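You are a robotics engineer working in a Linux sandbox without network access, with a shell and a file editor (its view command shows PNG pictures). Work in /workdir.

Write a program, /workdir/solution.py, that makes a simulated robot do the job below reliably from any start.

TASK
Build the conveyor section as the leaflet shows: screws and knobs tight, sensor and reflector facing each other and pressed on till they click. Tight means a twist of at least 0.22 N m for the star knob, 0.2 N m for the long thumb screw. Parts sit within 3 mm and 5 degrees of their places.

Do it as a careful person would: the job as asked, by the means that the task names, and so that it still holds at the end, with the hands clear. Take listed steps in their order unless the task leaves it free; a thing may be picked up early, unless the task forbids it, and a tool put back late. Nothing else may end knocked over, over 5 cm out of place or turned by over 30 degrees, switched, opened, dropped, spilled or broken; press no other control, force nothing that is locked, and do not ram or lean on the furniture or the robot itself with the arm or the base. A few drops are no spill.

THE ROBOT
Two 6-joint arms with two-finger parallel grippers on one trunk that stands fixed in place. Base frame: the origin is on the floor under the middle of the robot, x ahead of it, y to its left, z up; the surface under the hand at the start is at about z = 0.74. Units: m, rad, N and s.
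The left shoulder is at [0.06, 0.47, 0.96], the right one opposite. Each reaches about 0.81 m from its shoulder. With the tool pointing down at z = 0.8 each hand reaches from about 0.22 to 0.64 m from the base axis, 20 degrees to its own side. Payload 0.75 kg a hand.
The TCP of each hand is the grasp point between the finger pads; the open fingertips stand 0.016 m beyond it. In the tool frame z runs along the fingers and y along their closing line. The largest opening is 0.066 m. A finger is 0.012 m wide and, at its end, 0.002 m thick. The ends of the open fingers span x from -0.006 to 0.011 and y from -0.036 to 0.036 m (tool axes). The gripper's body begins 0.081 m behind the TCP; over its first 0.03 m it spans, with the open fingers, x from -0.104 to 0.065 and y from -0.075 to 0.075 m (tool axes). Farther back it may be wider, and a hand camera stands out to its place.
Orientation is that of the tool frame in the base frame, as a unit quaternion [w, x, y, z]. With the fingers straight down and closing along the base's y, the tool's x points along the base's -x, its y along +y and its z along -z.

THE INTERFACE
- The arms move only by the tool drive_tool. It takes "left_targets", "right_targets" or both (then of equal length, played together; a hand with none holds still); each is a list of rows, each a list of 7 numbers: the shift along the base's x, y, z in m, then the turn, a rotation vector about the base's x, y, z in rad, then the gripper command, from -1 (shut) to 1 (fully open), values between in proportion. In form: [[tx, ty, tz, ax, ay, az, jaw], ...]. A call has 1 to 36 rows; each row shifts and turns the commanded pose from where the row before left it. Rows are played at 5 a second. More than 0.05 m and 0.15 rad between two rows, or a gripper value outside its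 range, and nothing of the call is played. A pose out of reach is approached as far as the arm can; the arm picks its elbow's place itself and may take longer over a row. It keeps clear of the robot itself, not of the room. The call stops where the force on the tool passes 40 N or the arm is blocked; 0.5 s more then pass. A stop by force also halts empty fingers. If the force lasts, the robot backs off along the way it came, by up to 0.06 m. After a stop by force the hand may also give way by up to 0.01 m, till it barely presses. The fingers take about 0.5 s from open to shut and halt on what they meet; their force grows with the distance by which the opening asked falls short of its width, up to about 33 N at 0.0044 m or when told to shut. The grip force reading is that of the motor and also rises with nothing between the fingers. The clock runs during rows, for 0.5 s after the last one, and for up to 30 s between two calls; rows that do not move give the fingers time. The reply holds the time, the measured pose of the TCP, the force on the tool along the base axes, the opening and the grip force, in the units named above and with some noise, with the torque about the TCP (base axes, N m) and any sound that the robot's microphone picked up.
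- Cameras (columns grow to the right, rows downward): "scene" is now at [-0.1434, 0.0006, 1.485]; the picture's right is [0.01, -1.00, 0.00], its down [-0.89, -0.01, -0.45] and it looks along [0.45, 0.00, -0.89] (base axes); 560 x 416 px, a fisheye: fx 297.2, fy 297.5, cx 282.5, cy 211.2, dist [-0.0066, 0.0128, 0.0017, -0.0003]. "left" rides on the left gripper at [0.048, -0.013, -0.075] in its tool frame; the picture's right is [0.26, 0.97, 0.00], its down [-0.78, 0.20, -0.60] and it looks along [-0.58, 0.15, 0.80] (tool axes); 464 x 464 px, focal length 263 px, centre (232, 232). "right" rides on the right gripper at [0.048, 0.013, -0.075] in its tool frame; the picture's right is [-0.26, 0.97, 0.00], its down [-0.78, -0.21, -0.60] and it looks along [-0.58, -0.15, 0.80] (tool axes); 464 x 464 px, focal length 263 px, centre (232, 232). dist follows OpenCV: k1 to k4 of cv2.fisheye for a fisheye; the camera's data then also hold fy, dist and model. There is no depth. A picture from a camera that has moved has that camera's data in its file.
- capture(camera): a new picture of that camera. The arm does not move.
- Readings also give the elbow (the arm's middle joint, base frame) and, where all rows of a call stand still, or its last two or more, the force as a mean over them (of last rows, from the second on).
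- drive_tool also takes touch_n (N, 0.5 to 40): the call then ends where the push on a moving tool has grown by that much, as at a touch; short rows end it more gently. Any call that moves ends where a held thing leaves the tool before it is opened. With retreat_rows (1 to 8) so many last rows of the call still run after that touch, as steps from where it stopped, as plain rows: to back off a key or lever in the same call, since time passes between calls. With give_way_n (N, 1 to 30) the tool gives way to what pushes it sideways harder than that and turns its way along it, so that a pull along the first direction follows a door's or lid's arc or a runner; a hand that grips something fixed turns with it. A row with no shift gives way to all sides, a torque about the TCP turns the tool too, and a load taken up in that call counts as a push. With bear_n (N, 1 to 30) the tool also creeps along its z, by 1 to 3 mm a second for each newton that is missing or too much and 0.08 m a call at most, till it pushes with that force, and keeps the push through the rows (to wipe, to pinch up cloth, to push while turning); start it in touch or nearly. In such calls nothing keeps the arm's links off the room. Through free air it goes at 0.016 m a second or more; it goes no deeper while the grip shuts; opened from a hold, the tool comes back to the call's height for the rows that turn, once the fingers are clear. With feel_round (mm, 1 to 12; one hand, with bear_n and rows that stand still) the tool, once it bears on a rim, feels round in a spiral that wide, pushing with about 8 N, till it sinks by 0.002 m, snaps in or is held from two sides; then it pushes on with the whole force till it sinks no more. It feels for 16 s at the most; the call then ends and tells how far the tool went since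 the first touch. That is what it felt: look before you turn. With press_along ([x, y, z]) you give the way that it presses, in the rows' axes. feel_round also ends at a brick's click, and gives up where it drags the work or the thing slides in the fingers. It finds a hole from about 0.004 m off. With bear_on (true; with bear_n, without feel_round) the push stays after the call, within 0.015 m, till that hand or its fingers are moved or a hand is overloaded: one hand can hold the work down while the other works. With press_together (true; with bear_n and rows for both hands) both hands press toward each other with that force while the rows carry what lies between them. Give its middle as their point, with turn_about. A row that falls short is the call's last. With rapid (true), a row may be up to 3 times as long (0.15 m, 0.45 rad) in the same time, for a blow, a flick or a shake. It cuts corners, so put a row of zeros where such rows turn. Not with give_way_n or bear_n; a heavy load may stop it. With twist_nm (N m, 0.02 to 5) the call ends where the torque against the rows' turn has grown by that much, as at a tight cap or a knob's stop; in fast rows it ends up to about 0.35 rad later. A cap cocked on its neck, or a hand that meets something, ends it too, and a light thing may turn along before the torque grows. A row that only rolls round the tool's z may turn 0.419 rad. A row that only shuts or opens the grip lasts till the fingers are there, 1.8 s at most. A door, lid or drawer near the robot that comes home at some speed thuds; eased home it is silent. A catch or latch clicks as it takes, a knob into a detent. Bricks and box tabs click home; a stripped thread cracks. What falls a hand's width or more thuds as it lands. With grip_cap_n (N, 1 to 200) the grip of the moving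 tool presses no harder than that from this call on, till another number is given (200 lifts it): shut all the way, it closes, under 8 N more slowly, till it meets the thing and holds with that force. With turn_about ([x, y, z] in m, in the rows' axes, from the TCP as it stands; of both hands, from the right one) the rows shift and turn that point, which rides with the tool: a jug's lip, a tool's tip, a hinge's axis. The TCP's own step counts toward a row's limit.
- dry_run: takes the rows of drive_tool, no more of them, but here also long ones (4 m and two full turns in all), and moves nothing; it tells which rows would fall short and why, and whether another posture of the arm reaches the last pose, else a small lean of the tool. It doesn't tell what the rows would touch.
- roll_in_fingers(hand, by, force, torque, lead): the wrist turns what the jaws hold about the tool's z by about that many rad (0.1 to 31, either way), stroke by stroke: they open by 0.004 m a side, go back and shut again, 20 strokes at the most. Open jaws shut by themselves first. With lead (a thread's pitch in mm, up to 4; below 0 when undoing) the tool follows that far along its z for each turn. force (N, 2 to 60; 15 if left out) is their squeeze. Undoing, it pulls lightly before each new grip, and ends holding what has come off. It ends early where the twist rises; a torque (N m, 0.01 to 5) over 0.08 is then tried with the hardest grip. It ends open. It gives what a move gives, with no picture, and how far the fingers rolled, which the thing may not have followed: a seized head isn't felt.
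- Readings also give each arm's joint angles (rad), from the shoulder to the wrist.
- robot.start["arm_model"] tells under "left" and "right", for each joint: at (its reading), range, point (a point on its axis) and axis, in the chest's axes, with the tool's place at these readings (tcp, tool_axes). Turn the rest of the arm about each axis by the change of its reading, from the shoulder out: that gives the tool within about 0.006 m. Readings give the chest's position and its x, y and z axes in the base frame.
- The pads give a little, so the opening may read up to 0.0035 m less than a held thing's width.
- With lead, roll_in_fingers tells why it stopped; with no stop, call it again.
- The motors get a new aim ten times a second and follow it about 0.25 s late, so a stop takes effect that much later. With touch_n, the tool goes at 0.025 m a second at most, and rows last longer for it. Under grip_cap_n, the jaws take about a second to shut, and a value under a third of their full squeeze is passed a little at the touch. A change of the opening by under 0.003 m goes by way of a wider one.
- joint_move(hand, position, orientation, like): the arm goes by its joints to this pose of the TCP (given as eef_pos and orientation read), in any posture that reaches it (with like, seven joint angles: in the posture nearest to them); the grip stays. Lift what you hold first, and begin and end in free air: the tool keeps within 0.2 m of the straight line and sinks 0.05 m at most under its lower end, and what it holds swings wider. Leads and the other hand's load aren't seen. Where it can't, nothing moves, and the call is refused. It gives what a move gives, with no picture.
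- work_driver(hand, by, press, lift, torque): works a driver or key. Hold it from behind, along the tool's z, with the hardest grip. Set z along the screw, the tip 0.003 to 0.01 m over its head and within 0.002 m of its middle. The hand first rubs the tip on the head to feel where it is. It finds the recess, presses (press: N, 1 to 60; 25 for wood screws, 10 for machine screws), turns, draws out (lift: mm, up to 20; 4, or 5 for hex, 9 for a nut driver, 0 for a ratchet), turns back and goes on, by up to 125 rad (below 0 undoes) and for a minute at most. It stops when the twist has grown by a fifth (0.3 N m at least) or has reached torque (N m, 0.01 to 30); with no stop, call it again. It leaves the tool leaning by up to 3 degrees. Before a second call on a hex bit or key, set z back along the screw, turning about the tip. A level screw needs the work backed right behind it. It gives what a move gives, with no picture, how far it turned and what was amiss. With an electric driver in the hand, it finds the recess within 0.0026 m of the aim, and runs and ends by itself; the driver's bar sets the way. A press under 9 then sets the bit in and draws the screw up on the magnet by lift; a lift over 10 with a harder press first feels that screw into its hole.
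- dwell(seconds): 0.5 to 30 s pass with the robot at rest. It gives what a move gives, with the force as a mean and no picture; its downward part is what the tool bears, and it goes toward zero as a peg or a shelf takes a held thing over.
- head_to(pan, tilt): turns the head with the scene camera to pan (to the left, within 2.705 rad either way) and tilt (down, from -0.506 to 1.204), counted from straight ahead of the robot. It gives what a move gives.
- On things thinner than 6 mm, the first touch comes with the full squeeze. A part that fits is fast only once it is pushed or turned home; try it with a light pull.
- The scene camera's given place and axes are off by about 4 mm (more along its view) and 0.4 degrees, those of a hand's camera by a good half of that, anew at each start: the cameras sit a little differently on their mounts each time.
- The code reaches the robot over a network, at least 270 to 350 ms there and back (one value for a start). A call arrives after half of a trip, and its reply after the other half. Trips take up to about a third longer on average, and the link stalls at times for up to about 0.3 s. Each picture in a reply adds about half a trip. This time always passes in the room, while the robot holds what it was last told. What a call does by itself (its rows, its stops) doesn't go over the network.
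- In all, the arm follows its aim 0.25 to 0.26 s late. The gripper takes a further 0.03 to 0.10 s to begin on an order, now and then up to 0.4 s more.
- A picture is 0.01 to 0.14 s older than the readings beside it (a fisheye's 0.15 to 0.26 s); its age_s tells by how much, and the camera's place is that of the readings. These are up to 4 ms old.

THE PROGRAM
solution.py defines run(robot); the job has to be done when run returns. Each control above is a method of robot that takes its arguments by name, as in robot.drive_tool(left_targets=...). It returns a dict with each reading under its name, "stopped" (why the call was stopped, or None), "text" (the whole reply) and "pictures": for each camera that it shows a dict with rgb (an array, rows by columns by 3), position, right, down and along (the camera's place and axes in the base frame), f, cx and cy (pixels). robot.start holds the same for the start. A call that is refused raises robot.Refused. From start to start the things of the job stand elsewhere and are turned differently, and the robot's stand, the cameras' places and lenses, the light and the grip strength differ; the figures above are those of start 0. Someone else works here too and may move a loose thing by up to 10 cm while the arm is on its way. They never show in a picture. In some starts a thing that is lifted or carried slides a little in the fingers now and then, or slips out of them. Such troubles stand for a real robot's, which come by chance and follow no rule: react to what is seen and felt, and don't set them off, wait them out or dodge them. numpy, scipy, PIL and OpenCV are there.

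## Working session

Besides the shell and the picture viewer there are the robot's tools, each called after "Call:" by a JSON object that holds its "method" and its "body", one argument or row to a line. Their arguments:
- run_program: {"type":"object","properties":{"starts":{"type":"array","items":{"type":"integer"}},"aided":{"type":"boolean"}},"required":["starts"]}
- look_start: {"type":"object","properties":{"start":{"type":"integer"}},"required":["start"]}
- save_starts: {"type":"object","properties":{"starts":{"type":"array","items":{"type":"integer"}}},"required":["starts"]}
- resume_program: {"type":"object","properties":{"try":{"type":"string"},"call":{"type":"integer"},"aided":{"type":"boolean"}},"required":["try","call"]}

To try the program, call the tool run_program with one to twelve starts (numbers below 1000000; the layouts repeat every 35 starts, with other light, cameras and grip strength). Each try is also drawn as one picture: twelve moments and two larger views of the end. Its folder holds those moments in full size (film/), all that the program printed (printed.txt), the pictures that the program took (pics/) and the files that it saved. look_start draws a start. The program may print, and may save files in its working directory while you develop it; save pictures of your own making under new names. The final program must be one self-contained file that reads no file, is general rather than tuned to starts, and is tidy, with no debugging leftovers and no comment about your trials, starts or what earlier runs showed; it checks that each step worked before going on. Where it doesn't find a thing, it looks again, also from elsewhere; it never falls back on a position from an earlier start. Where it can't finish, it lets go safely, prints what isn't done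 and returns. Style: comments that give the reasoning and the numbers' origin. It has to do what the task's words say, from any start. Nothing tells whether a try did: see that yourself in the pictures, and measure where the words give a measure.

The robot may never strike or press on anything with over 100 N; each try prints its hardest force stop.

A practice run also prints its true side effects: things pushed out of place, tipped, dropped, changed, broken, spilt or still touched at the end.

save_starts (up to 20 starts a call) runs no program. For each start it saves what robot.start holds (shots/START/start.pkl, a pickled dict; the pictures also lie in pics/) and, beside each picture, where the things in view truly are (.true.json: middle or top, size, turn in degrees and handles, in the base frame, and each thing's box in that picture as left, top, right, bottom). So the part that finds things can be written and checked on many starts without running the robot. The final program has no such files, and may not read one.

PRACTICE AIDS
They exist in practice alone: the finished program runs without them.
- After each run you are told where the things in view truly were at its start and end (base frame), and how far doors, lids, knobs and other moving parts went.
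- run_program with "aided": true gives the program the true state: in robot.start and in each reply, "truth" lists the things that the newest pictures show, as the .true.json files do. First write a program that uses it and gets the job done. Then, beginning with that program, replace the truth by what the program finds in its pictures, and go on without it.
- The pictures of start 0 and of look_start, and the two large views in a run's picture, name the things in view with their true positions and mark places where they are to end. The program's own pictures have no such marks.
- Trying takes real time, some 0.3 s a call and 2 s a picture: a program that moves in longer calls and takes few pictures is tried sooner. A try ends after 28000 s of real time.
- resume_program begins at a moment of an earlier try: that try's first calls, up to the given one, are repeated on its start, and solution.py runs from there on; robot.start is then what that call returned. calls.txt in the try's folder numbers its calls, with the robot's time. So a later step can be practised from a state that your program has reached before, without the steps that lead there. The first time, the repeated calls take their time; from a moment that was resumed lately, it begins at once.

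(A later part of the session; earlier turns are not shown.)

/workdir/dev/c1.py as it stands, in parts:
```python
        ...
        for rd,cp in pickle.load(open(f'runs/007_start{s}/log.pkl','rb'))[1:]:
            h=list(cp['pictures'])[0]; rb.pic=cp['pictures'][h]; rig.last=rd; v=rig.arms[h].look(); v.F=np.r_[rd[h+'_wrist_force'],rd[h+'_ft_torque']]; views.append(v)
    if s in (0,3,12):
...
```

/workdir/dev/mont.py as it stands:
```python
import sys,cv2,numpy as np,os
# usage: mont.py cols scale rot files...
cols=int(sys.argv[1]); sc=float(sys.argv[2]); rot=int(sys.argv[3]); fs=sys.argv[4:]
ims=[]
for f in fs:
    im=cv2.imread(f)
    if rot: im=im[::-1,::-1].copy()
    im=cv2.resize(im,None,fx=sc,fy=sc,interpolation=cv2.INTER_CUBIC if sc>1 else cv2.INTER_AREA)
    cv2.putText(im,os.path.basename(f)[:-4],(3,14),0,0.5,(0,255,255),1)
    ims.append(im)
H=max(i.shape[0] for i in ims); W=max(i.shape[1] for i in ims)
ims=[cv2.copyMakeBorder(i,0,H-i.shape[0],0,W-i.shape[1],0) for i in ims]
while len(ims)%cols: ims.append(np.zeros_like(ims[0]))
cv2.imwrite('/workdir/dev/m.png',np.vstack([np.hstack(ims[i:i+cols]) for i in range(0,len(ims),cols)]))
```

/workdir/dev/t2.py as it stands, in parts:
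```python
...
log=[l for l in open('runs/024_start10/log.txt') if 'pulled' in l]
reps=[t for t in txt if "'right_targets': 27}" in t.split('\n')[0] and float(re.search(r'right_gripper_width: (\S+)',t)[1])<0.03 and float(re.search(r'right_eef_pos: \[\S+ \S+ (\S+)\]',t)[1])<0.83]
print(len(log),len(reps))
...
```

```bash
cd /workdir/runs/026_start10; grep -v "^   merit\|^guess" log.txt | cut -c1-150 | sed -n '/bringing the frame near t/,$p' | grep -v "slid?" | head -150
```

```text
== checkpoint 61 bringing the frame near t=191
pull 14.6 right [ 0.07 -0.08  0.04] [ 0.55 -0.05] to [ 0.42 -0.14] -91 (np.float64(4.556321561775315), np.float64(-0.031247462014117322)) ['guide rail
 209.8 p23 guide rail left score 0.84 n 273 [ 1.1  0.2  0.6  0.  -0.  -0.1]
shift guide rail [ 0.47 -0.47  0.74] 0 right 0.02 1
 226.6 p24 guide rail right score 0.75 n 181 [-0.8 -1.6 -0.5 -0.2 -0.2  0. ]
  grip 21.9 of 22.0 [-0.7 -0.2 -2.  -0.3 -0.   0.1]
 237.7 p25 held guide rail right score 0.72 n 152 [-0.2 -1.4 -0.4 -0.4 -0.1  0. ]
 245.0 p26 held guide rail right score 0.69 n 152 [-1.7  0.4 -0.1  0.   0.3  0.1]
  set down [ 2.7 -0.2  2.5  0.1 -0.6  0.1]
 256.4 p27 light sensor right score 0.62 n 123 [ 1.3 -1.7 -0.1 -0.  -0.1 -1.8]
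shift light sensor [ 0.37 -0.41  0.74] 90 right 0.13 1
 267.7 p28 light sensor right score 0.55 n 138 [ 0.  -0.1 -0.2  0.1 -0.1  0.1]
  grip 23.1 of 24.0 [-0.7 -0.7 -0.4 -0.3  0.2 -0.2]
 277.6 p29 held light sensor right score 0.63 n 88 [-0.1 -0.1 -0.1  0.  -0.1 -0.3]
 283.6 p30 held light sensor right score 0.21 n 114 [ 0.1 -8.5  4.4 -3.7  0.   0. ]
  set down [11.6  2.1 17.3  0.7 -2.1  0.4]
 298.7 p31 guide rail right score 0.77 n 273 [ 0.  -0.6 -0.   0.  -0.1 -0. ]
shift guide rail [ 0.47 -0.51  0.74] 0 right 0.02 1
 315.0 p32 guide rail right score 0.80 n 181 [ 0.5 -1.5 -0.2 -0.3 -0.3  0. ]
  grip 22.1 of 22.0 [ 0.4  0.7  0.8 -0.  -0.1 -0.2]
 325.0 p33 held guide rail right score 0.71 n 152 [-0.2 -1.2 -0.1 -0.1  0.1 -0.1]
 332.4 p34 held guide rail right score 0.66 n 151 [-1.5  0.3  0.1  0.2  0.2  0.1]
  set down [ 0.5 -0.2  2.7  0.2 -0.2  0.2]
 343.6 p35 star knob right score 0.43 n 151 [ 2.2 -2.6  0.3  0.  -0.   0.6]
shift star knob [ 0.41 -0.57  0.74] 0 right 0.00 1
 354.8 p36 star knob right score 0.50 n 148 [-0.3 -0.4  0.8  0.  -0.  -0.3]
  grip 35.0 of 35.0 [-1.5 -1.9 -1.4 -0.1  0.1 -0.3]
 361.5 p37 held star knob right score 0.56 n 125 [-0.4 -0.2  0.2  0.3 -0.  25.7]
 366.3 p38 held star knob right score 0.56 n 120 [-0.3  0.2  0.2  0.1 -0.  28. ]
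  set down [ 2.  -0.7  1.8  0.  -0.4  2.2]
 378.7 p39 end stop right score 0.80 n 221 [-0.2 -0.1  0.8 -0.2 -0.1  0.2]
shift end stop [ 0.54 -0.56  0.74] 90 right 0.58 1
 390.5 p40 end stop right score 0.68 n 206 [ 0.2 -0.1 -0.2 -0.3 -0.1  0.1]
  grip 11.6 of 12.0 [ 0.6  0.3 -0.5 -0.   0.1 -0.1]
 398.4 p41 held end stop right score 0.65 n 114 [-0.5  0.2  2.  -0.9  0.9 -0.2]
TROUBLE bringing the frame near the end stop cannot be brought there as it now sits in the fingers
 404.7 p42 held end stop right score 0.67 n 114 [-0.  -0.1 -0.1 -0.1 -0.1  0. ]
  set down [ 1.9  0.7  1.4 -0.7  0.5 -0.4]
== checkpoint 187 bringing the frame near t=414
pull 8.6 right [ 0.07 -0.08  0.04] [ 0.55 -0.05] to [ 0.42 -0.14] -91 (np.float64(4.556321561775315), np.float64(-0.031247462014117322)) ['end stop']
 426.6 p43 end stop right score 0.68 n 224 [ 0.3 -0.9  0.5 -0.  -0.1 -0.1]
shift end stop [ 0.54 -0.56  0.74] 90 right 0.58 1
 438.2 p44 end stop right score 0.72 n 205 [ 0.3  0.3 -0.5 -0.1  0.  -0.1]
  grip 11.4 of 12.0 [-0.3 -0.5 -1.7 -0.   0.2 -0.1]
 443.8 p45 held end stop right score 0.68 n 114 [-0.6  0.   0.4 -0.3  0.1 -0.1]
 456.4 p46 held end stop right score 0.66 n 114 [ 0.6  0.   0.3  0.1 -0.1 -0.1]
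  set down [ 1.7  0.2  2.1  0.  -0.3 -0. ]
 481.3 p47 frame right score 0.61 n 478 [ 0.3 -0.2 -0.7 -0.1 -0.1  0. ]
  pulled None [-6.8 -7.7 -2.7 -1.2  0.4  0.2] [17.5 14.8  5.7]
 502.9 p48 frame right score 0.68 n 760 [ 2.9  8.9  0.2 -0.1 -0.1 -0.9]
  frame [ 0.41 -0.14] -91.7 (np.float64(4.452220184659193), np.float64(-0.03476391854788108))
== checkpoint 228 fitting the roller 1 t=503
 511.4 p49 roller left score 0.49 n 144 [-0.3 -1.8 -0.2  0.  -0.   0.7]
plan roller left 0.18 0 40
 516.1 p50 roller left score 0.68 n 103 [ 0.3  0.4  0.6 -0.   0.  -0.5]
  grip 27.4 of 28.0 [-0.1 -0.1 -0.8 -0.1 -0.2  0. ]
 527.0 p51 held roller left score 0.66 n 78 [-0.2  0.8 -0.4  0.2 -0.   0.1]
 533.3 p52 held roller left score 0.55 n 78 [-0.8 -0.2 -0.4  0.   0.3 -0. ]
 533.3 p53 frame left score 0.66 n 59 [ 0.3  0.5 -0.3  0.1  0.  -0.1]
  align [  1.5   1.  -19.1  -0.3  -0.2   0.2] lean 6
 536.5 p54 held roller left score 0.57 n 78 [-0.8 -0.2 -0.4  0.   0.3 -0. ]
 536.5 p55 frame left score 0.82 n 45 [ 0.1  0.2 -0.3  0.   0.  -0. ]
  align [  0.1  -1.  -16.7  -0.3  -0.1  -0. ] lean 6
   peck 0 [0. 0.] [ 0.2  0.5  8.4  0.1  0.1 -0.2]
  down [ 0.1 -0.8  2.  -0.3 -0.1 -0.1] [-1.   0.7  7.2]
 548.5 p56 frame left score 0.72 n 155 [-0.4  0.1 -0.3  0.1 -0.  -0. ]
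 548.5 p57 seated roller left score 0.60 n 110 [ 1.  -0.1  0.9 -0.  -0.2 -0.1]
== checkpoint 256 fitting the roller 2 t=548
 552.3 p58 roller left score 0.43 n 144 [-3.  -1.4  0.1 -0.   0.  -0.5]
plan roller left 0.70 -6 40
 557.4 p59 roller left score 0.65 n 100 [ 2.6  0.4  0.   0.  -0.   0.3]
  grip 27.3 of 28.0 [-0.2  0.3 -0.1 -0.1 -0.1 -0.4]
 567.5 p60 held roller left score 0.58 n 77 [-0.2 -0.3  0.2 -0.2  0.   0.1]
TROUBLE fitting the roller 2 the left arm was stopped on its way (stopped in row 15 (left hand): the held thing left the tool; the commanded pose is n
 580.7 p61 stock left score 0.00 n 0 None
== checkpoint 276 fitting the roller 2 t=581
 584.5 p62 roller left score 0.40 n 144 [-0.9 -1.4 -0.   0.  -0.   0.3]
plan roller left 0.71 -6 40
 589.5 p63 roller left score 0.66 n 98 [ 2.2  0.2  0.3 -0.   0.   0.3]
  grip 27.0 of 28.0 [-0.1  0.4 -0.5 -0.1 -0.1 -0.1]
 597.2 p64 held roller left score 0.66 n 77 [-0.1  0.1  0.  -0.   0.   0.1]
 604.7 p65 held roller left score 0.78 n 76 [-0.2 -0.1  0.  -0.   0.1  0.1]
 604.7 p66 frame left score 0.82 n 110 [-0.  -0.1  0.2  0.1  0.  -0. ]
  align [  1.3  -3.7 -17.9  -0.4  -0.5   0. ] lean 13
 607.7 p67 held roller left score 0.81 n 76 [-0.1 -0.1  0.  -0.   0.1  0.1]
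 607.7 p68 frame left score 0.77 n 108 [ 0.   0.1  0.   0.1 -0.  -0. ]
  align [  0.2  -0.7 -17.4   0.   -0.2   0. ] lean 13
   peck 0 [0. 0.] [ 0.   0.9  7.9  0.2  0.2 -0. ]
  down [-0.1  0.   1.1 -0.1 -0.   0.1] [-3.5  5.1  5.6]
 619.6 p69 frame left score 0.74 n 152 [ 0.1  0.2  0.2  0.1 -0.  -0. ]
 619.6 p70 seated roller left score 0.72 n 98 [-0.1  0.6  1.5  0.   0.6  0. ]
== checkpoint 300 fitting the roller 3 t=620
 631.9 p71 roller right score 0.59 n 130 [-0.6  0.8  0.5 -0.  -0.   0.2]
plan roller right 0.10 0 40
 636.8 p72 roller right score 0.73 n 99 [-1.2  0.1  0.7 -0.  -0.  -0.1]
  grip 26.7 of 28.0 [ 0.8 -0.8 -1.  -0.2  0.1  0.1]
 644.5 p73 held roller right score 0.68 n 76 [0.1 0.1 0.2 0.  0.1 0. ]
 647.7 p74 held roller right score 0.67 n 76 [ 0.1  0.1 -0.1 -0.  -0.  -0. ]
 647.7 p75 frame right score 0.71 n 91 [-0.3 -0.  -0.2 -0.  -0.1 -0. ]
  align [  1.6   0.5 -20.4   0.   -0.2   0.2] lean 0
 650.7 p76 held roller right score 0.68 n 76 [ 0.2  0.1 -0.1 -0.  -0.   0. ]
 650.7 p77 frame right score 0.73 n 86 [ 0.2 -0.2 -0.2 -0.  -0.1  0. ]
  align [  0.4  -0.3 -19.3   0.1  -0.1  -0.1] lean 0
   peck 0 [0. 0.] [-1.1 -0.   9.3  0.   0.2 -0. ]
  down [-0.1  0.   1.   0.2  0.1 -0. ] [-0.4 -3.1  7.1]
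 662.9 p78 frame right score 0.73 n 133 [-0.1  0.2 -0.1  0.  -0.  -0. ]
 662.9 p79 seated roller right score 0.55 n 100 [ 0.3  0.4  0.8 -0.  -0.1  0. ]
== checkpoint 325 fitting the roller 2 t=663
 671.7 p80 roller left score 0.47 n 144 [-2.1 -1.6 -0.2  0.  -0.   0.1]
plan roller left 0.70 -6 40
 676.8 p81 roller left score 0.63 n 100 [ 2.4  0.1 -0.1  0.  -0.   0.4]
  grip 27.0 of 28.0 [ 0.6  0.1 -0.   0.1 -0.   0.2]
 686.8 p82 held roller left score 0.59 n 76 [-0.1 -0.3  0.1 -0.1  0.   0.2]
 694.1 p83 held roller left score 0.79 n 75 [-0.1 -0.1  0.1 -0.   0.1  0.2]
 694.1 p84 frame left score 0.82 n 83 [-0.1 -0.2  0.   0.1 -0.1 -0. ]
  align [  2.5  -0.8 -14.9  -0.4  -0.6   0.1] lean 13
 697.0 p85 held roller left score 0.84 n 75 [-0.2 -0.1  0.  -0.   0.2  0.2]
 697.0 p86 frame left score 0.81 n 81 [-0.1 -0.3  0.   0.  -0.  -0. ]
  align [  1.8  -0.  -17.9  -0.1  -0.5   0. ] lean 13
   peck 0 [0. 0.] [-1.5  1.4  5.9  0.4  0.4  0.1]
  down [ 1.  -1.2  1.3 -0.2 -0.2 -0. ] [-2.4  3.8  6.9]
 708.8 p87 frame left score 0.73 n 117 [-0.   0.1  0.1  0.1 -0.  -0. ]
 708.8 p88 seated roller left score 0.71 n 100 [-0.3  0.1  1.4  0.   0.7 -0. ]
== checkpoint 352 fitting the roller 4 t=709
 721.8 p89 roller right score 0.60 n 132 [-0.5  0.1 -0.   0.   0.   0.1]
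plan roller right 0.09 0 40
 726.5 p90 roller right score 0.58 n 100 [ 0.6 -0.   0.3  0.   0.  -0. ]
  grip 26.7 of 28.0 [-0.4 -1.1  0.1 -0.  -0.  -0. ]
 736.4 p91 held roller right score 0.73 n 78 [ 0.1  0.   0.3  0.   0.1 -0.1]
 740.0 p92 held roller right score 0.67 n 77 [ 0.2 -0.1  0.3  0.   0.   0. ]
 740.0 p93 frame right score 0.81 n 65 [-0.   0.1  0.   0.  -0.1 -0. ]
  align [ -2.    2.9 -20.    0.1   0.    0.1] lean 0
 743.0 p94 held roller right score 0.65 n 78 [ 0.3 -0.1  0.3 -0.  -0.   0. ]
 743.0 p95 frame right score 0.84 n 44 [ 0.1 -0.3  0.2 -0.  -0.1  0. ]
  align [  0.5  -0.4 -18.5  -0.1  -0.2   0.1] lean 0
   peck 0 [0. 0.] [ 0.2  0.3  9.  -0.1  0.1 -0.1]
  down [ 0.1 -0.4 -0.  -0.1 -0.   0.1] [-0.6  0.1  9.4]
 755.3 p96 frame right score 0.68 n 141 [ 0.   0.1 -0.1  0.1 -0.   0.1]
 755.3 p97 seated roller right score 0.75 n 101 [ 0.4  0.4  0.6 -0.  -0.1 -0. ]
== checkpoint 379 fitting the roller 3 t=755
 760.0 p98 roller right score 0.57 n 128 [-1.1  0.4  0.3  0.  -0.   0. ]
plan roller right 0.10 0 40
 764.8 p99 roller right score 0.70 n 103 [-0.3 -0.2  0.9  0.   0.  -0.1]
  grip 26.5 of 28.0 [ 0.6 -0.3 -0.4 -0.2  0.1 -0.1]
 770.4 p100 held roller right score 0.63 n 77 [ 0.6 -0.1  0.5 -0.  -0.   0.1]
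 773.4 p101 held roller right score 0.59 n 77 [ 0.6 -0.   0.2 -0.  -0.2 -0. ]
 773.4 p102 frame right score 0.71 n 83 [-0.2 -0.  -0.   0.   0.   0. ]
  align [  1.3   0.2 -22.6  -0.    0.1   0.2] lean 0
 776.3 p103 held roller right score 0.60 n 77 [ 0.6 -0.   0.2 -0.  -0.2 -0. ]
 776.3 p104 frame right score 0.73 n 76 [ 0.1 -0.3  0.2  0.  -0.   0. ]
```

```bash
cd /workdir/runs/026_start10; grep -B1 -A1 "p30 " log.txt | cut -c1-150; grep -v "^guess" log.txt | cut -c1-170 | sed -n '/t=954/,$p' | grep -v "slid?\|held roller\| frame \|align" | head -70; grep -n "stopped" replies.txt | cut -c1-250 | head
```

```text
   slid? 0.03 0.21 114 [ 8.5 -0.3 -4.4  0.   3.7 -0.1]
 283.6 p30 held light sensor right score 0.21 n 114 [ 0.1 -8.5  4.4 -3.7  0.   0. ]
  set down [11.6  2.1 17.3  0.7 -2.1  0.4]
== checkpoint 506 fitting the roller 2 t=954
 963.8 p143 roller left score 0.47 n 144 [-3.6 -0.6 -0.   0.  -0.  -0.3]
plan roller left 0.72 -6 40
 968.8 p144 roller left score 0.68 n 99 [ 0.1  0.4  0.2 -0.1  0.   0.1]
  grip 27.2 of 28.0 [ 0.5 -0.5 -0.7 -0.2 -0.  -0.3]
TROUBLE fitting the roller 2 the roller slipped out of the fingers
 986.9 p145 stock left score 0.00 n 0 None
   merit 1.78 roller [0.59 0.28] score 0.46
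   merit 1.19 roller [0.76 0.25] score 0.41
== checkpoint 523 fitting the roller 2 t=987
 990.4 p146 roller left score 0.41 n 144 [-2.5  0.2  0.1 -0.  -0.  -0.8]
plan roller left 0.72 -6 40
 995.4 p147 roller left score 0.64 n 100 [ 2.6  0.6  0.  -0.   0.   0.7]
  grip 26.5 of 28.0 [ 0.5 -0.5 -0.2 -0.  -0.  -0.1]
   peck 0 [0. 0.] [-1.   1.   8.6  0.1  0.2  0.1]
  down [ 0.4 -0.7  1.4 -0.3 -0.   0.1] [0.5 0.  6.9]
1027.8 p154 seated roller left score 0.75 n 100 [-1.2 -0.4  2.2  0.   0.9 -0.1]
== checkpoint 549 fitting the roller 6 t=1028
1043.2 p155 stock left score 0.00 n 0 None
   merit 1.49 roller [0.4  0.22] score 0.39
1047.4 p156 stock left score 0.00 n 0 None
   merit 0.00 roller [0.79 0.23] score 0.07
1051.3 p157 stock left score 0.00 n 0 None
   merit 1.45 roller [0.4  0.22] score 0.37
1054.3 p158 stock left score 0.00 n 0 None
   merit 0.00 roller [0.4  0.22] score 0.41
1057.7 p159 stock left score 0.00 n 0 None
   merit 0.00 roller [0.37 0.29] score 0.26
1061.1 p160 stock left score 0.00 n 0 None
   merit 1.71 roller [0.4  0.23] score 0.43
   merit 0.00 roller [0.73 0.24] score 0.29
1073.6 p161 roller right score 0.60 n 126 [-2.6 -0.6 -0.  -0.  -0.  -0.2]
plan roller right 0.36 0 40
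1078.4 p162 roller right score 0.73 n 101 [0.2 0.3 1.2 0.  0.  0.1]
  grip 26.3 of 28.0 [ 0.5 -0.6 -1.  -0.1  0.1 -0.3]
   peck 0 [0. 0.] [-0.3  0.2  8.2  0.1 -0.1  0. ]
  down [ 0.3 -0.3  0.2  0.  -0.2  0.1] [ 0.5  1.  11.1]
1106.9 p169 seated roller right score 0.70 n 97 [-0.3 -0.2  1.2 -0.  -0.1  0.1]
== checkpoint 592 fitting the roller 5 t=1107
1111.6 p170 roller right score 0.35 n 116 [-3.7 10.6  0.  -0.   0.   3.8]
plan roller right 0.64 0 40
1117.4 p171 roller right score 0.30 n 93 [-5.   3.9 -0.1  0.  -0.  -1.3]
1120.7 p172 stock right score 0.00 n 0 None
   merit 1.57 roller [ 0.41 -0.14] score 0.55
   merit 0.00 roller [ 0.38 -0.14] score 0.31
TROUBLE fitting the roller 5 the roller is no longer where it was
== checkpoint 603 fitting the roller 4 t=1128
1131.2 p173 roller right score 0.37 n 49 [ 8.  17.7  0.   0.   0.   0.1]
TROUBLE fitting the roller 4 no place was found to put the roller down
== checkpoint 609 fitting the roller 4 t=1141
1162.4 p174 roller right score 0.55 n 52 [-11.4   2.9  -8.    0.    0.   -0.5]
TROUBLE fitting the roller 4 no place was found to put the roller down
== checkpoint 615 fitting the roller 4 t=1172
1195.0 p175 roller right score 0.52 n 50 [-5.3 -0.   0.   0.   0.  -0.2]
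TROUBLE fitting the roller 4 no place was found to put the roller down
== checkpoint 621 fitting the roller 4 t=1205
1230.3 p176 roller right score 0.50 n 64 [13.8 -0.6  0.  -0.  -0.  -0. ]
TROUBLE fitting the roller 4 no place was found to put the roller down
1631:stopped in row 1 (right hand): the held thing left the tool; the commanded pose is now the measured one
1677:stopped in row 6 (right hand): the force on the tool passed its limit at 52 N (the readings are from after the stop); the commanded pose is now the measured one
4588:stopped in row 15 (left hand): the held thing left the tool; the commanded pose is now the measured one
9000:stopped (left hand): the held thing left the tool; the commanded pose is now the measured one
```

```bash
cd /workdir; python3 dev/mont.py 3 0.5 0 runs/026_start9/v/028.jpg runs/026_start9/v/029.jpg runs/026_start10/v/029.jpg runs/026_start10/v/030.jpg runs/026_start10/v/061.jpg runs/026_start10/v/062.jpg; grep -A8 "p29 stock" runs/026_start9/log.txt | cut -c1-150
```

```text
 234.9 p29 stock left score 0.00 n 0 None
   merit 0.00 guide rail [0.34 0.13] score 0.35
TROUBLE bringing the frame near the guide rail is no longer where it was
== checkpoint 92 bringing the frame near t=243
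pull 14.2 left [ 0.03 -0.08  0.05] [0.52 0.09] to [0.49 0.09] -90 (np.float64(3.0), np.float64(0.03540498381207724)) []
 258.5 p30 frame left score 0.72 n 295 [-0.5 -0.  -0.5  0.1  0.1  0. ]
  pulled None [ 4.3  8.3 -0.2  0.9 -0.1 -0.2] [ 25.1 -12.6   5.2]
 280.1 p31 frame left score 0.78 n 802 [ 0.1 -2.3  0.1  0.  -0.1 -0.4]
  frame [0.49 0.1 ] -90.4 (np.float64(3.0), np.float64(0.03573417806231605))
```

View /workdir/dev/m.png

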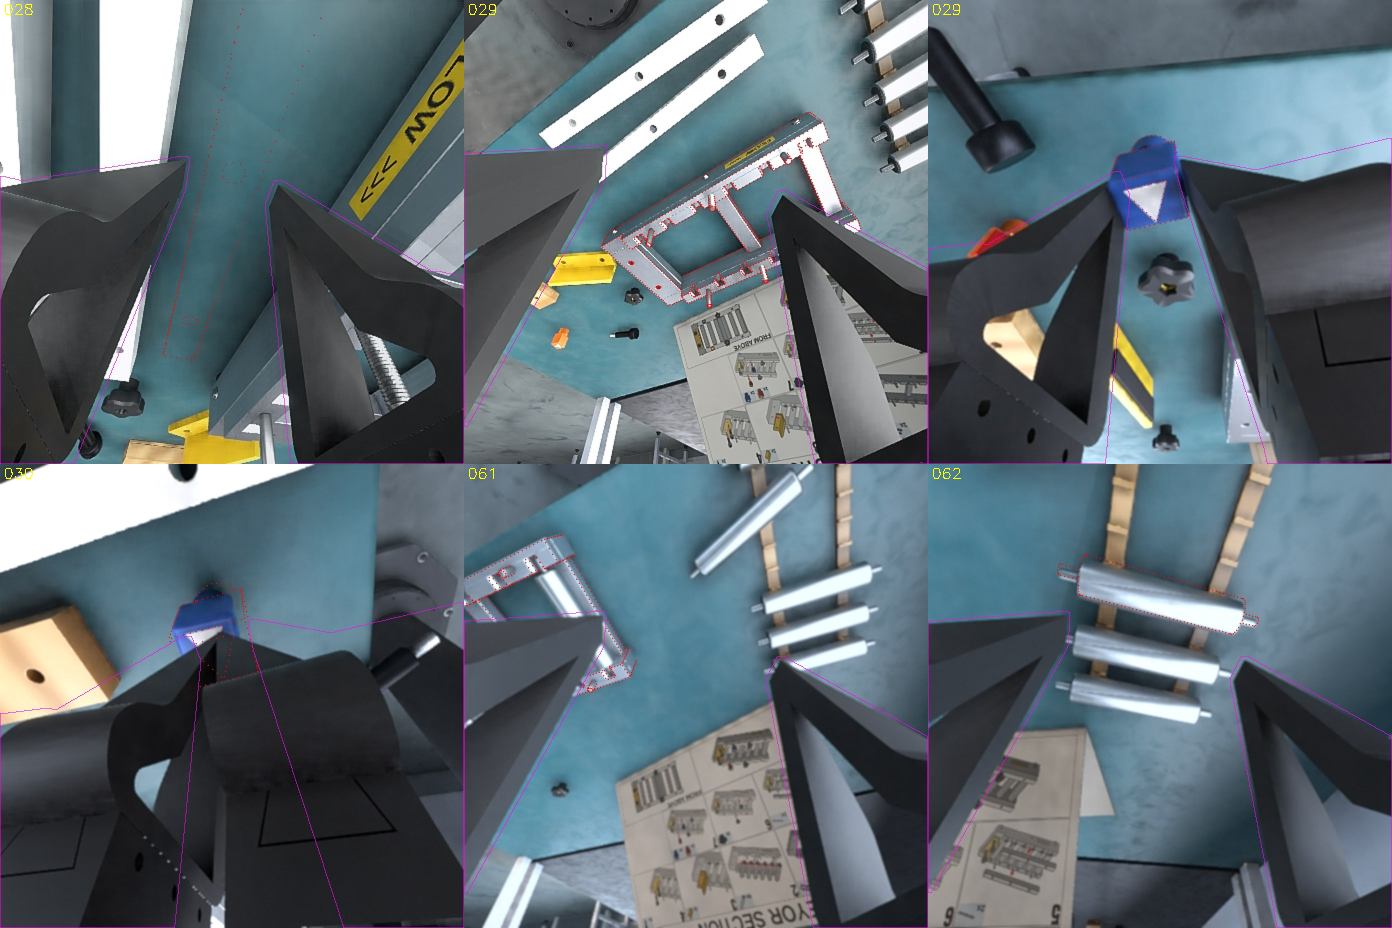

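```bash
cd /workdir/runs/026_start10; cat > /workdir/dev/rep.py <<'EOF'
import sys,re
# usage: rep.py file first last side
txt=open(sys.argv[1]).read().split('\n#'); a,b=int(sys.argv[2]),int(sys.argv[3]); side=sys.argv[4]
for blk in txt:
    blk=blk.lstrip('#'); n=int(blk.split()[0])
    if a<=n<=b:
        L=blk.split('\n'); d={l.split(':')[0]:l.split(':',1)[1].strip() for l in L[1:] if ':' in l}
        head=re.sub(r"'position.*","",L[0])[:70]
        print(head,'| t',d.get('t'),d.get(side+'_eef_pos'),'w',d.get(side+'_gripper_width'),'F',d.get(side+'_wrist_force'),'ff',d.get(side+'_finger_force'),d.get('heard',''),[l[:75] for l in L if l.startswith('stopped')] or '')
EOF
for l in 1631 4588 9000; do head -$l replies.txt | grep "^#" | tail -1 | cut -c1-30; done; python3 /workdir/dev/rep.py replies.txt 96 108 right; echo;  python3 /workdir/dev/rep.py replies.txt 262 272 left; echo;  python3 /workdir/dev/rep.py replies.txt 510 520 left; cd ..; grep -c "left the tool" */replies.txt | grep -v ":0"; ls -d */ | wc -l
```

```text
#109 drive_tool {'right_target
#269 drive_tool {'left_targets
#517 joint_move {'hand': 'left
97 drive_tool {'right_targets': 12} | t 267.7 [0.3349, -0.2609, 0.8036] w 0.0356 F [0.6, 0.2, 1.8] ff 0.1  
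99 drive_tool {'right_targets': 1} | t 269.5 [0.334, -0.261, 0.8032] w 0.0356 F [-0.2, 1.3, 1.4] ff 0.1  
100 drive_tool {'right_targets': 1} | t 270.6 [0.3344, -0.2618, 0.8025] w 0.0356 F [0.5, 0.7, 1.5] ff 0.0  
101 drive_tool {'right_targets': 1} | t 271.6 [0.3345, -0.2625, 0.8027] w 0.0356 F [-1.5, -0.9, 0.2] ff 0.2  
102 drive_tool {'right_targets': 5} | t 273.4 [0.3353, -0.2615, 0.7798] w 0.0356 F [0.9, 1.0, 1.9] ff 0.0  
103 drive_tool {'right_targets': 1} | t 274.5 [0.3342, -0.2627, 0.7781] w 0.0356 F [-2.1, -1.7, 1.2] ff 0.1  
104 drive_tool {'right_targets': 1} | t 275.8 [0.3337, -0.2631, 0.7781] w 0.0231 F [-3.7, -0.7, 1.0] ff 24.1  
105 drive_tool {'right_targets': 5} | t 277.6 [0.3339, -0.2628, 0.7975] w 0.0231 F [-1.3, 1.0, -2.9] ff 24.5  
107 drive_tool {'right_targets': 21} | t 283.6 [0.3709, -0.4048, 0.7963] w 0.0243 F [-1.2, -0.8, 11.6] ff 0.7  

262 drive_tool {'left_targets': 1} | t 560.2 [0.3964, 0.2978, 0.8025] w 0.04 F [1.1, -0.2, 1.4] ff 0.1  
263 drive_tool {'left_targets': 1} | t 561.2 [0.3978, 0.2972, 0.803] w 0.04 F [-4.8, 1.8, 0.5] ff 0.1  
264 drive_tool {'left_targets': 1} | t 562.3 [0.3977, 0.2967, 0.8031] w 0.04 F [-0.1, 0.3, 0.7] ff 0.0  
265 drive_tool {'left_targets': 6} | t 564.3 [0.3961, 0.2972, 0.7729] w 0.04 F [1.8, -1.6, 2.0] ff 0.0  
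266 drive_tool {'left_targets': 1} | t 565.7 [0.3964, 0.2977, 0.7725] w 0.0273 F [-0.3, -0.1, 3.5] ff 23.4  
267 drive_tool {'left_targets': 5} | t 567.5 [0.3967, 0.2973, 0.7918] w 0.0273 F [-0.4, -0.1, -4.9] ff 24.1  
269 drive_tool {'left_targets': 27} | t 572.2 [0.4524, 0.1624, 0.8632] w 0.0003 F [6.1, -4.9, -0.3] ff 18.6  ['stopped in row 15 (left hand): the held thing left the tool; the commanded ']
270 joint_move {'hand': 'left',  | t 573.2 [0.4524, 0.1626, 0.8631] w 0.0003 F [-2.6, 1.8, 0.0] ff 19.1  
271 joint_move {'hand': 'left',  | t 574.2 [0.4525, 0.1626, 0.8632] w 0.0003 F [-1.0, 0.7, -0.9] ff 18.7  
272 drive_tool {'left_targets': 1} | t 575.5 [0.4529, 0.1626, 0.8633] w 0.0392 F [2.4, -1.6, 0.4] ff 0.0  

510 drive_tool {'left_targets': 16} | t 968.8 [0.5925, 0.2839, 0.799] w 0.0402 F [-1.2, -0.7, 1.5] ff 0.0  
512 drive_tool {'left_targets': 1} | t 970.7 [0.5938, 0.2837, 0.8014] w 0.0402 F [9.4, -3.6, -2.5] ff 0.1  
513 drive_tool {'left_targets': 1} | t 971.8 [0.5931, 0.2841, 0.8013] w 0.0402 F [11.7, -3.9, -2.6] ff 0.1  
514 drive_tool {'left_targets': 5} | t 973.6 [0.5935, 0.2829, 0.7725] w 0.0402 F [1.0, -0.5, 2.4] ff 0.0  
515 drive_tool {'left_targets': 1} | t 974.9 [0.5933, 0.2829, 0.7722] w 0.0272 F [-4.0, 1.2, 3.3] ff 24.0  
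516 drive_tool {'left_targets': 5} | t 976.7 [0.596, 0.2827, 0.7949] w 0.0002 F [-0.1, 0.1, -2.3] ff 19.3  
517 joint_move {'hand': 'left',  | t 977.7 [0.5963, 0.2829, 0.7952] w 0.0002 F [-3.8, 1.4, -0.2] ff 18.9  ['stopped (left hand): the held thing left the tool; the commanded pose is no']
518 joint_move {'hand': 'left',  | t 978.8 [0.5964, 0.2831, 0.7953] w 0.0002 F [0.5, -1.1, -0.1] ff 18.9  
519 drive_tool {'left_targets': 1} | t 980.0 [0.5965, 0.2831, 0.7954] w 0.0389 F [1.9, 0.0, -0.2] ff 0.1  
520 drive_tool {'left_targets': 6} | t 982.0 [0.5958, 0.2834, 0.8364] w 0.0389 F [1.6, 0.3, -3.8] ff 0.0  
017_start0/replies.txt:1
024_start10/replies.txt:1
026_start10/replies.txt:3
46
```

```bash
cd /workdir; python3 dev/mont.py 3 0.5 0 runs/026_start10/v/{155,160,161,170,171,172}.jpg
```

```text
(no output)
```

View /workdir/dev/m.png

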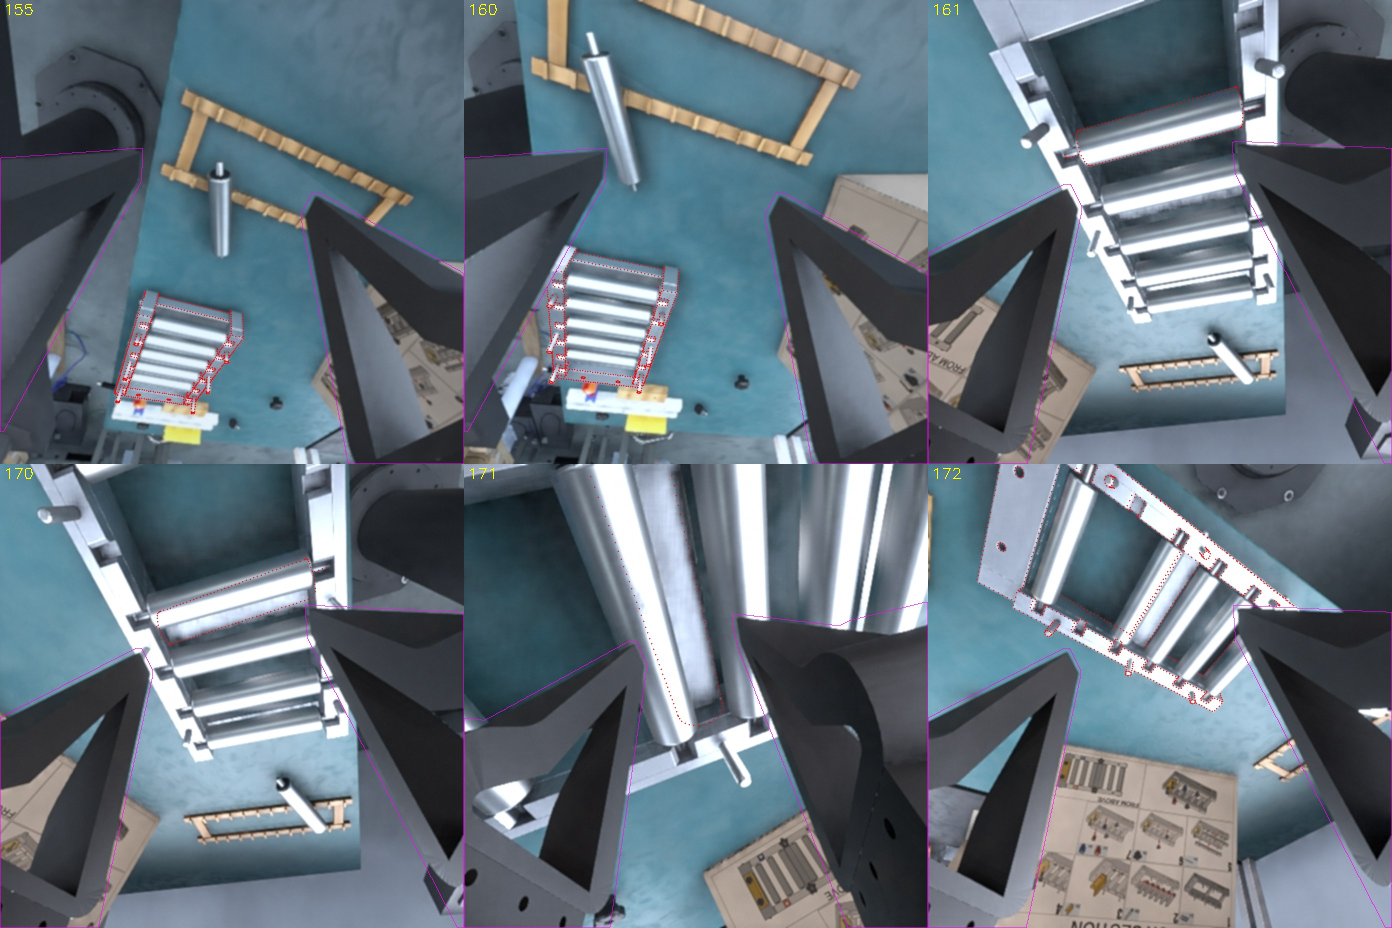

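Call:
{"method": "run_program", "body": {
  "starts": [9,4,3]
}}

```text
start 9: the program ran to its end; ended at 549 s after 278 calls; force stops 0; side effects: none; picture: runs/027_start9/film.png
truly, at the start (base frame, m): conveyor frame middle [0.524, 0.086, 0.785], turned -87.0 degrees; short steel roller middle [0.295, 0.381, 0.762], turned -87.0 degrees; short steel roller middle [0.345, 0.383, 0.762], turned -87.0 degrees; short steel roller middle [0.395, 0.386, 0.762], turned -87.0 degrees; short steel roller middle [0.445, 0.388, 0.762], turned -87.0 degrees; short steel roller middle [0.495, 0.391, 0.762], turned -87.0 degrees; short steel roller middle [0.545, 0.393, 0.762], turned -87.0 degrees; guide rail middle [0.291, 0.102, 0.751], turned -92.0 degrees; guide rail middle [0.382, 0.132, 0.751], turned -84.0 degrees; end stop middle [0.474, -0.173, 0.762], turned 154.0 degrees; star knob middle [0.37, -0.115, 0.752], turned -139.0 degrees; star knob middle [0.587, -0.146, 0.752], turned 62.0 degrees; long thumb screw middle [0.688, -0.26, 0.749], turned 171.0 degrees; long thumb screw middle [0.338, -0.249, 0.749], turned 25.0 degrees; light sensor middle [0.449, -0.387, 0.76], turned 127.0 degrees; reflector middle [0.612, -0.379, 0.76], turned -16.0 degrees
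truly, at the end (base frame, m): conveyor frame middle [0.418, 0.107, 0.785], turned -91.0 degrees; short steel roller middle [0.295, 0.381, 0.762], turned -87.0 degrees; short steel roller middle [0.345, 0.383, 0.762], turned -87.0 degrees; short steel roller middle [0.395, 0.386, 0.762], turned -87.0 degrees; short steel roller middle [0.445, 0.388, 0.762], turned -87.0 degrees; short steel roller middle [0.495, 0.391, 0.762], turned -87.0 degrees; short steel roller middle [0.545, 0.393, 0.762], turned -87.0 degrees; guide rail middle [0.291, 0.102, 0.751], turned -92.0 degrees; guide rail middle [0.415, 0.503, 0.751], turned 0.0 degrees; end stop middle [0.416, -0.045, 0.804], turned -92.0 degrees; star knob middle [0.37, -0.115, 0.752], turned -139.0 degrees; star knob middle [0.587, -0.146, 0.752], turned 62.0 degrees; long thumb screw middle [0.688, -0.26, 0.749], turned 171.0 degrees; long thumb screw middle [0.45, -0.051, 0.817], turned -130.0 degrees; light sensor middle [0.449, -0.387, 0.76], turned 127.0 degrees; reflector middle [0.612, -0.379, 0.76], turned -16.0 degrees
While fitting the end stop: the end stop came to lie 2.6 mm off its holes.
While fitting the end stop: the end stop came to lie 2.6 mm off its holes.
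While fitting the end stop: the end stop came to lie 1.8 mm off its holes.
While fitting the near thumb screw: no place was found to put the thumb screw down.
While fitting the near thumb screw: no place was found to put the thumb screw down.
While fitting the near thumb screw: no place was found to put the thumb screw down.
While fitting the near thumb screw: no place was found to put the thumb screw down.
Not done: far thumb screw, near thumb screw, far rail, near rail, far star knob, near star knob, reflector, light sensor.

start 4: the program ran to its end; ended at 354 s after 144 calls; force stops 0; side effects: none; picture: runs/027_start4/film.png
truly, at the start (base frame, m): conveyor frame middle [0.502, 0.082, 0.785], turned -90.0 degrees; short steel roller middle [0.365, 0.442, 0.762], turned -104.0 degrees; short steel roller middle [0.413, 0.429, 0.762], turned -104.0 degrees; short steel roller middle [0.462, 0.417, 0.762], turned -104.0 degrees; short steel roller middle [0.51, 0.405, 0.762], turned -104.0 degrees; short steel roller middle [0.559, 0.393, 0.762], turned -104.0 degrees; short steel roller middle [0.607, 0.38, 0.762], turned -104.0 degrees; guide rail middle [0.27, 0.135, 0.751], turned -91.0 degrees; guide rail middle [0.36, 0.11, 0.751], turned -93.0 degrees; end stop middle [0.5, -0.193, 0.762], turned 113.0 degrees; star knob middle [0.365, -0.155, 0.752], turned -20.0 degrees; star knob middle [0.328, -0.483, 0.752], turned -78.0 degrees; long thumb screw middle [0.363, -0.266, 0.75], turned 105.0 degrees; long thumb screw middle [0.531, -0.293, 0.749], turned 25.0 degrees; light sensor middle [0.308, -0.215, 0.76], turned -98.0 degrees; reflector middle [0.363, -0.4, 0.76], turned -178.0 degrees
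truly, at the end (base frame, m): conveyor frame middle [0.424, 0.093, 0.785], turned -90.0 degrees; short steel roller middle [0.365, 0.442, 0.762], turned -104.0 degrees; short steel roller middle [0.413, 0.429, 0.762], turned -104.0 degrees; short steel roller middle [0.462, 0.417, 0.762], turned -104.0 degrees; short steel roller middle [0.51, 0.405, 0.762], turned -104.0 degrees; short steel roller middle [0.559, 0.393, 0.762], turned -104.0 degrees; short steel roller middle [0.607, 0.38, 0.762], turned -104.0 degrees; guide rail middle [0.27, 0.135, 0.751], turned -91.0 degrees; guide rail middle [0.441, 0.541, 0.751], turned -9.0 degrees; end stop middle [0.423, -0.059, 0.804], turned -90.0 degrees; star knob middle [0.365, -0.155, 0.752], turned -20.0 degrees; star knob middle [0.328, -0.483, 0.752], turned -78.0 degrees; long thumb screw middle [0.363, -0.266, 0.75], turned 105.0 degrees; long thumb screw middle [0.531, -0.293, 0.749], turned 25.0 degrees; light sensor middle [0.308, -0.215, 0.76], turned -98.0 degrees; reflector middle [0.363, -0.4, 0.76], turned -178.0 degrees
While fitting the far thumb screw: no place was found to put the thumb screw down.
While fitting the far thumb screw: no place was found to put the thumb screw down.
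While fitting the far thumb screw: no place was found to put the thumb screw down.
While fitting the far thumb screw: no place was found to put the thumb screw down.
Not done: far thumb screw, near thumb screw, far rail, near rail, far star knob, near star knob, reflector, light sensor.

start 3: the program ran to its end; ended at 620 s after 309 calls; force stops 0; side effects: none; picture: runs/027_start3/film.png
truly, at the start (base frame, m): conveyor frame middle [0.504, 0.14, 0.785], turned -92.0 degrees; short steel roller middle [0.37, 0.48, 0.762], turned -104.0 degrees; short steel roller middle [0.418, 0.468, 0.762], turned -104.0 degrees; short steel roller middle [0.467, 0.455, 0.762], turned -104.0 degrees; short steel roller middle [0.515, 0.443, 0.762], turned -104.0 degrees; short steel roller middle [0.564, 0.431, 0.762], turned -104.0 degrees; short steel roller middle [0.612, 0.418, 0.762], turned -104.0 degrees; guide rail middle [0.291, 0.254, 0.751], turned -91.0 degrees; guide rail middle [0.341, 0.065, 0.751], turned -87.0 degrees; end stop middle [0.562, -0.238, 0.762], turned 6.0 degrees; star knob middle [0.372, -0.178, 0.752], turned -98.0 degrees; star knob middle [0.499, -0.336, 0.752], turned -4.0 degrees; long thumb screw middle [0.308, -0.246, 0.75], turned -104.0 degrees; long thumb screw middle [0.442, -0.156, 0.749], turned -142.0 degrees; light sensor middle [0.281, -0.028, 0.76], turned -180.0 degrees; reflector middle [0.322, -0.349, 0.76], turned -122.0 degrees
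truly, at the end (base frame, m): conveyor frame middle [0.418, 0.086, 0.785], turned -93.0 degrees; short steel roller middle [0.37, 0.48, 0.762], turned -104.0 degrees; short steel roller middle [0.418, 0.468, 0.762], turned -104.0 degrees; short steel roller middle [0.467, 0.455, 0.762], turned -104.0 degrees; short steel roller middle [0.515, 0.443, 0.762], turned -104.0 degrees; short steel roller middle [0.564, 0.431, 0.762], turned -104.0 degrees; short steel roller middle [0.612, 0.418, 0.762], turned -104.0 degrees; guide rail middle [0.291, 0.254, 0.751], turned -91.0 degrees; guide rail middle [0.344, 0.57, 0.751], turned 70.0 degrees; end stop middle [0.409, -0.066, 0.804], turned -93.0 degrees; star knob middle [0.372, -0.178, 0.752], turned -98.0 degrees; star knob middle [0.499, -0.336, 0.752], turned -4.0 degrees; long thumb screw middle [0.308, -0.246, 0.75], turned -104.0 degrees; long thumb screw middle [0.442, -0.156, 0.749], turned -142.0 degrees; light sensor middle [0.281, -0.028, 0.76], turned -180.0 degrees; reflector middle [0.322, -0.349, 0.76], turned -122.0 degrees
While bringing the frame near: the frame could not be brought within reach.
While fitting the end stop: the end stop came to lie 1.9 mm off its holes.
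While fitting the end stop: the end stop came to lie 2.6 mm off its holes.
While fitting the end stop: the end stop came to lie 2.4 mm off its holes.
While fitting the end stop: the end stop came to lie 2.2 mm off its holes.
Not done: end stop, far thumb screw, near thumb screw, far rail, near rail, far star knob, near star knob, reflector, light sensor.
```

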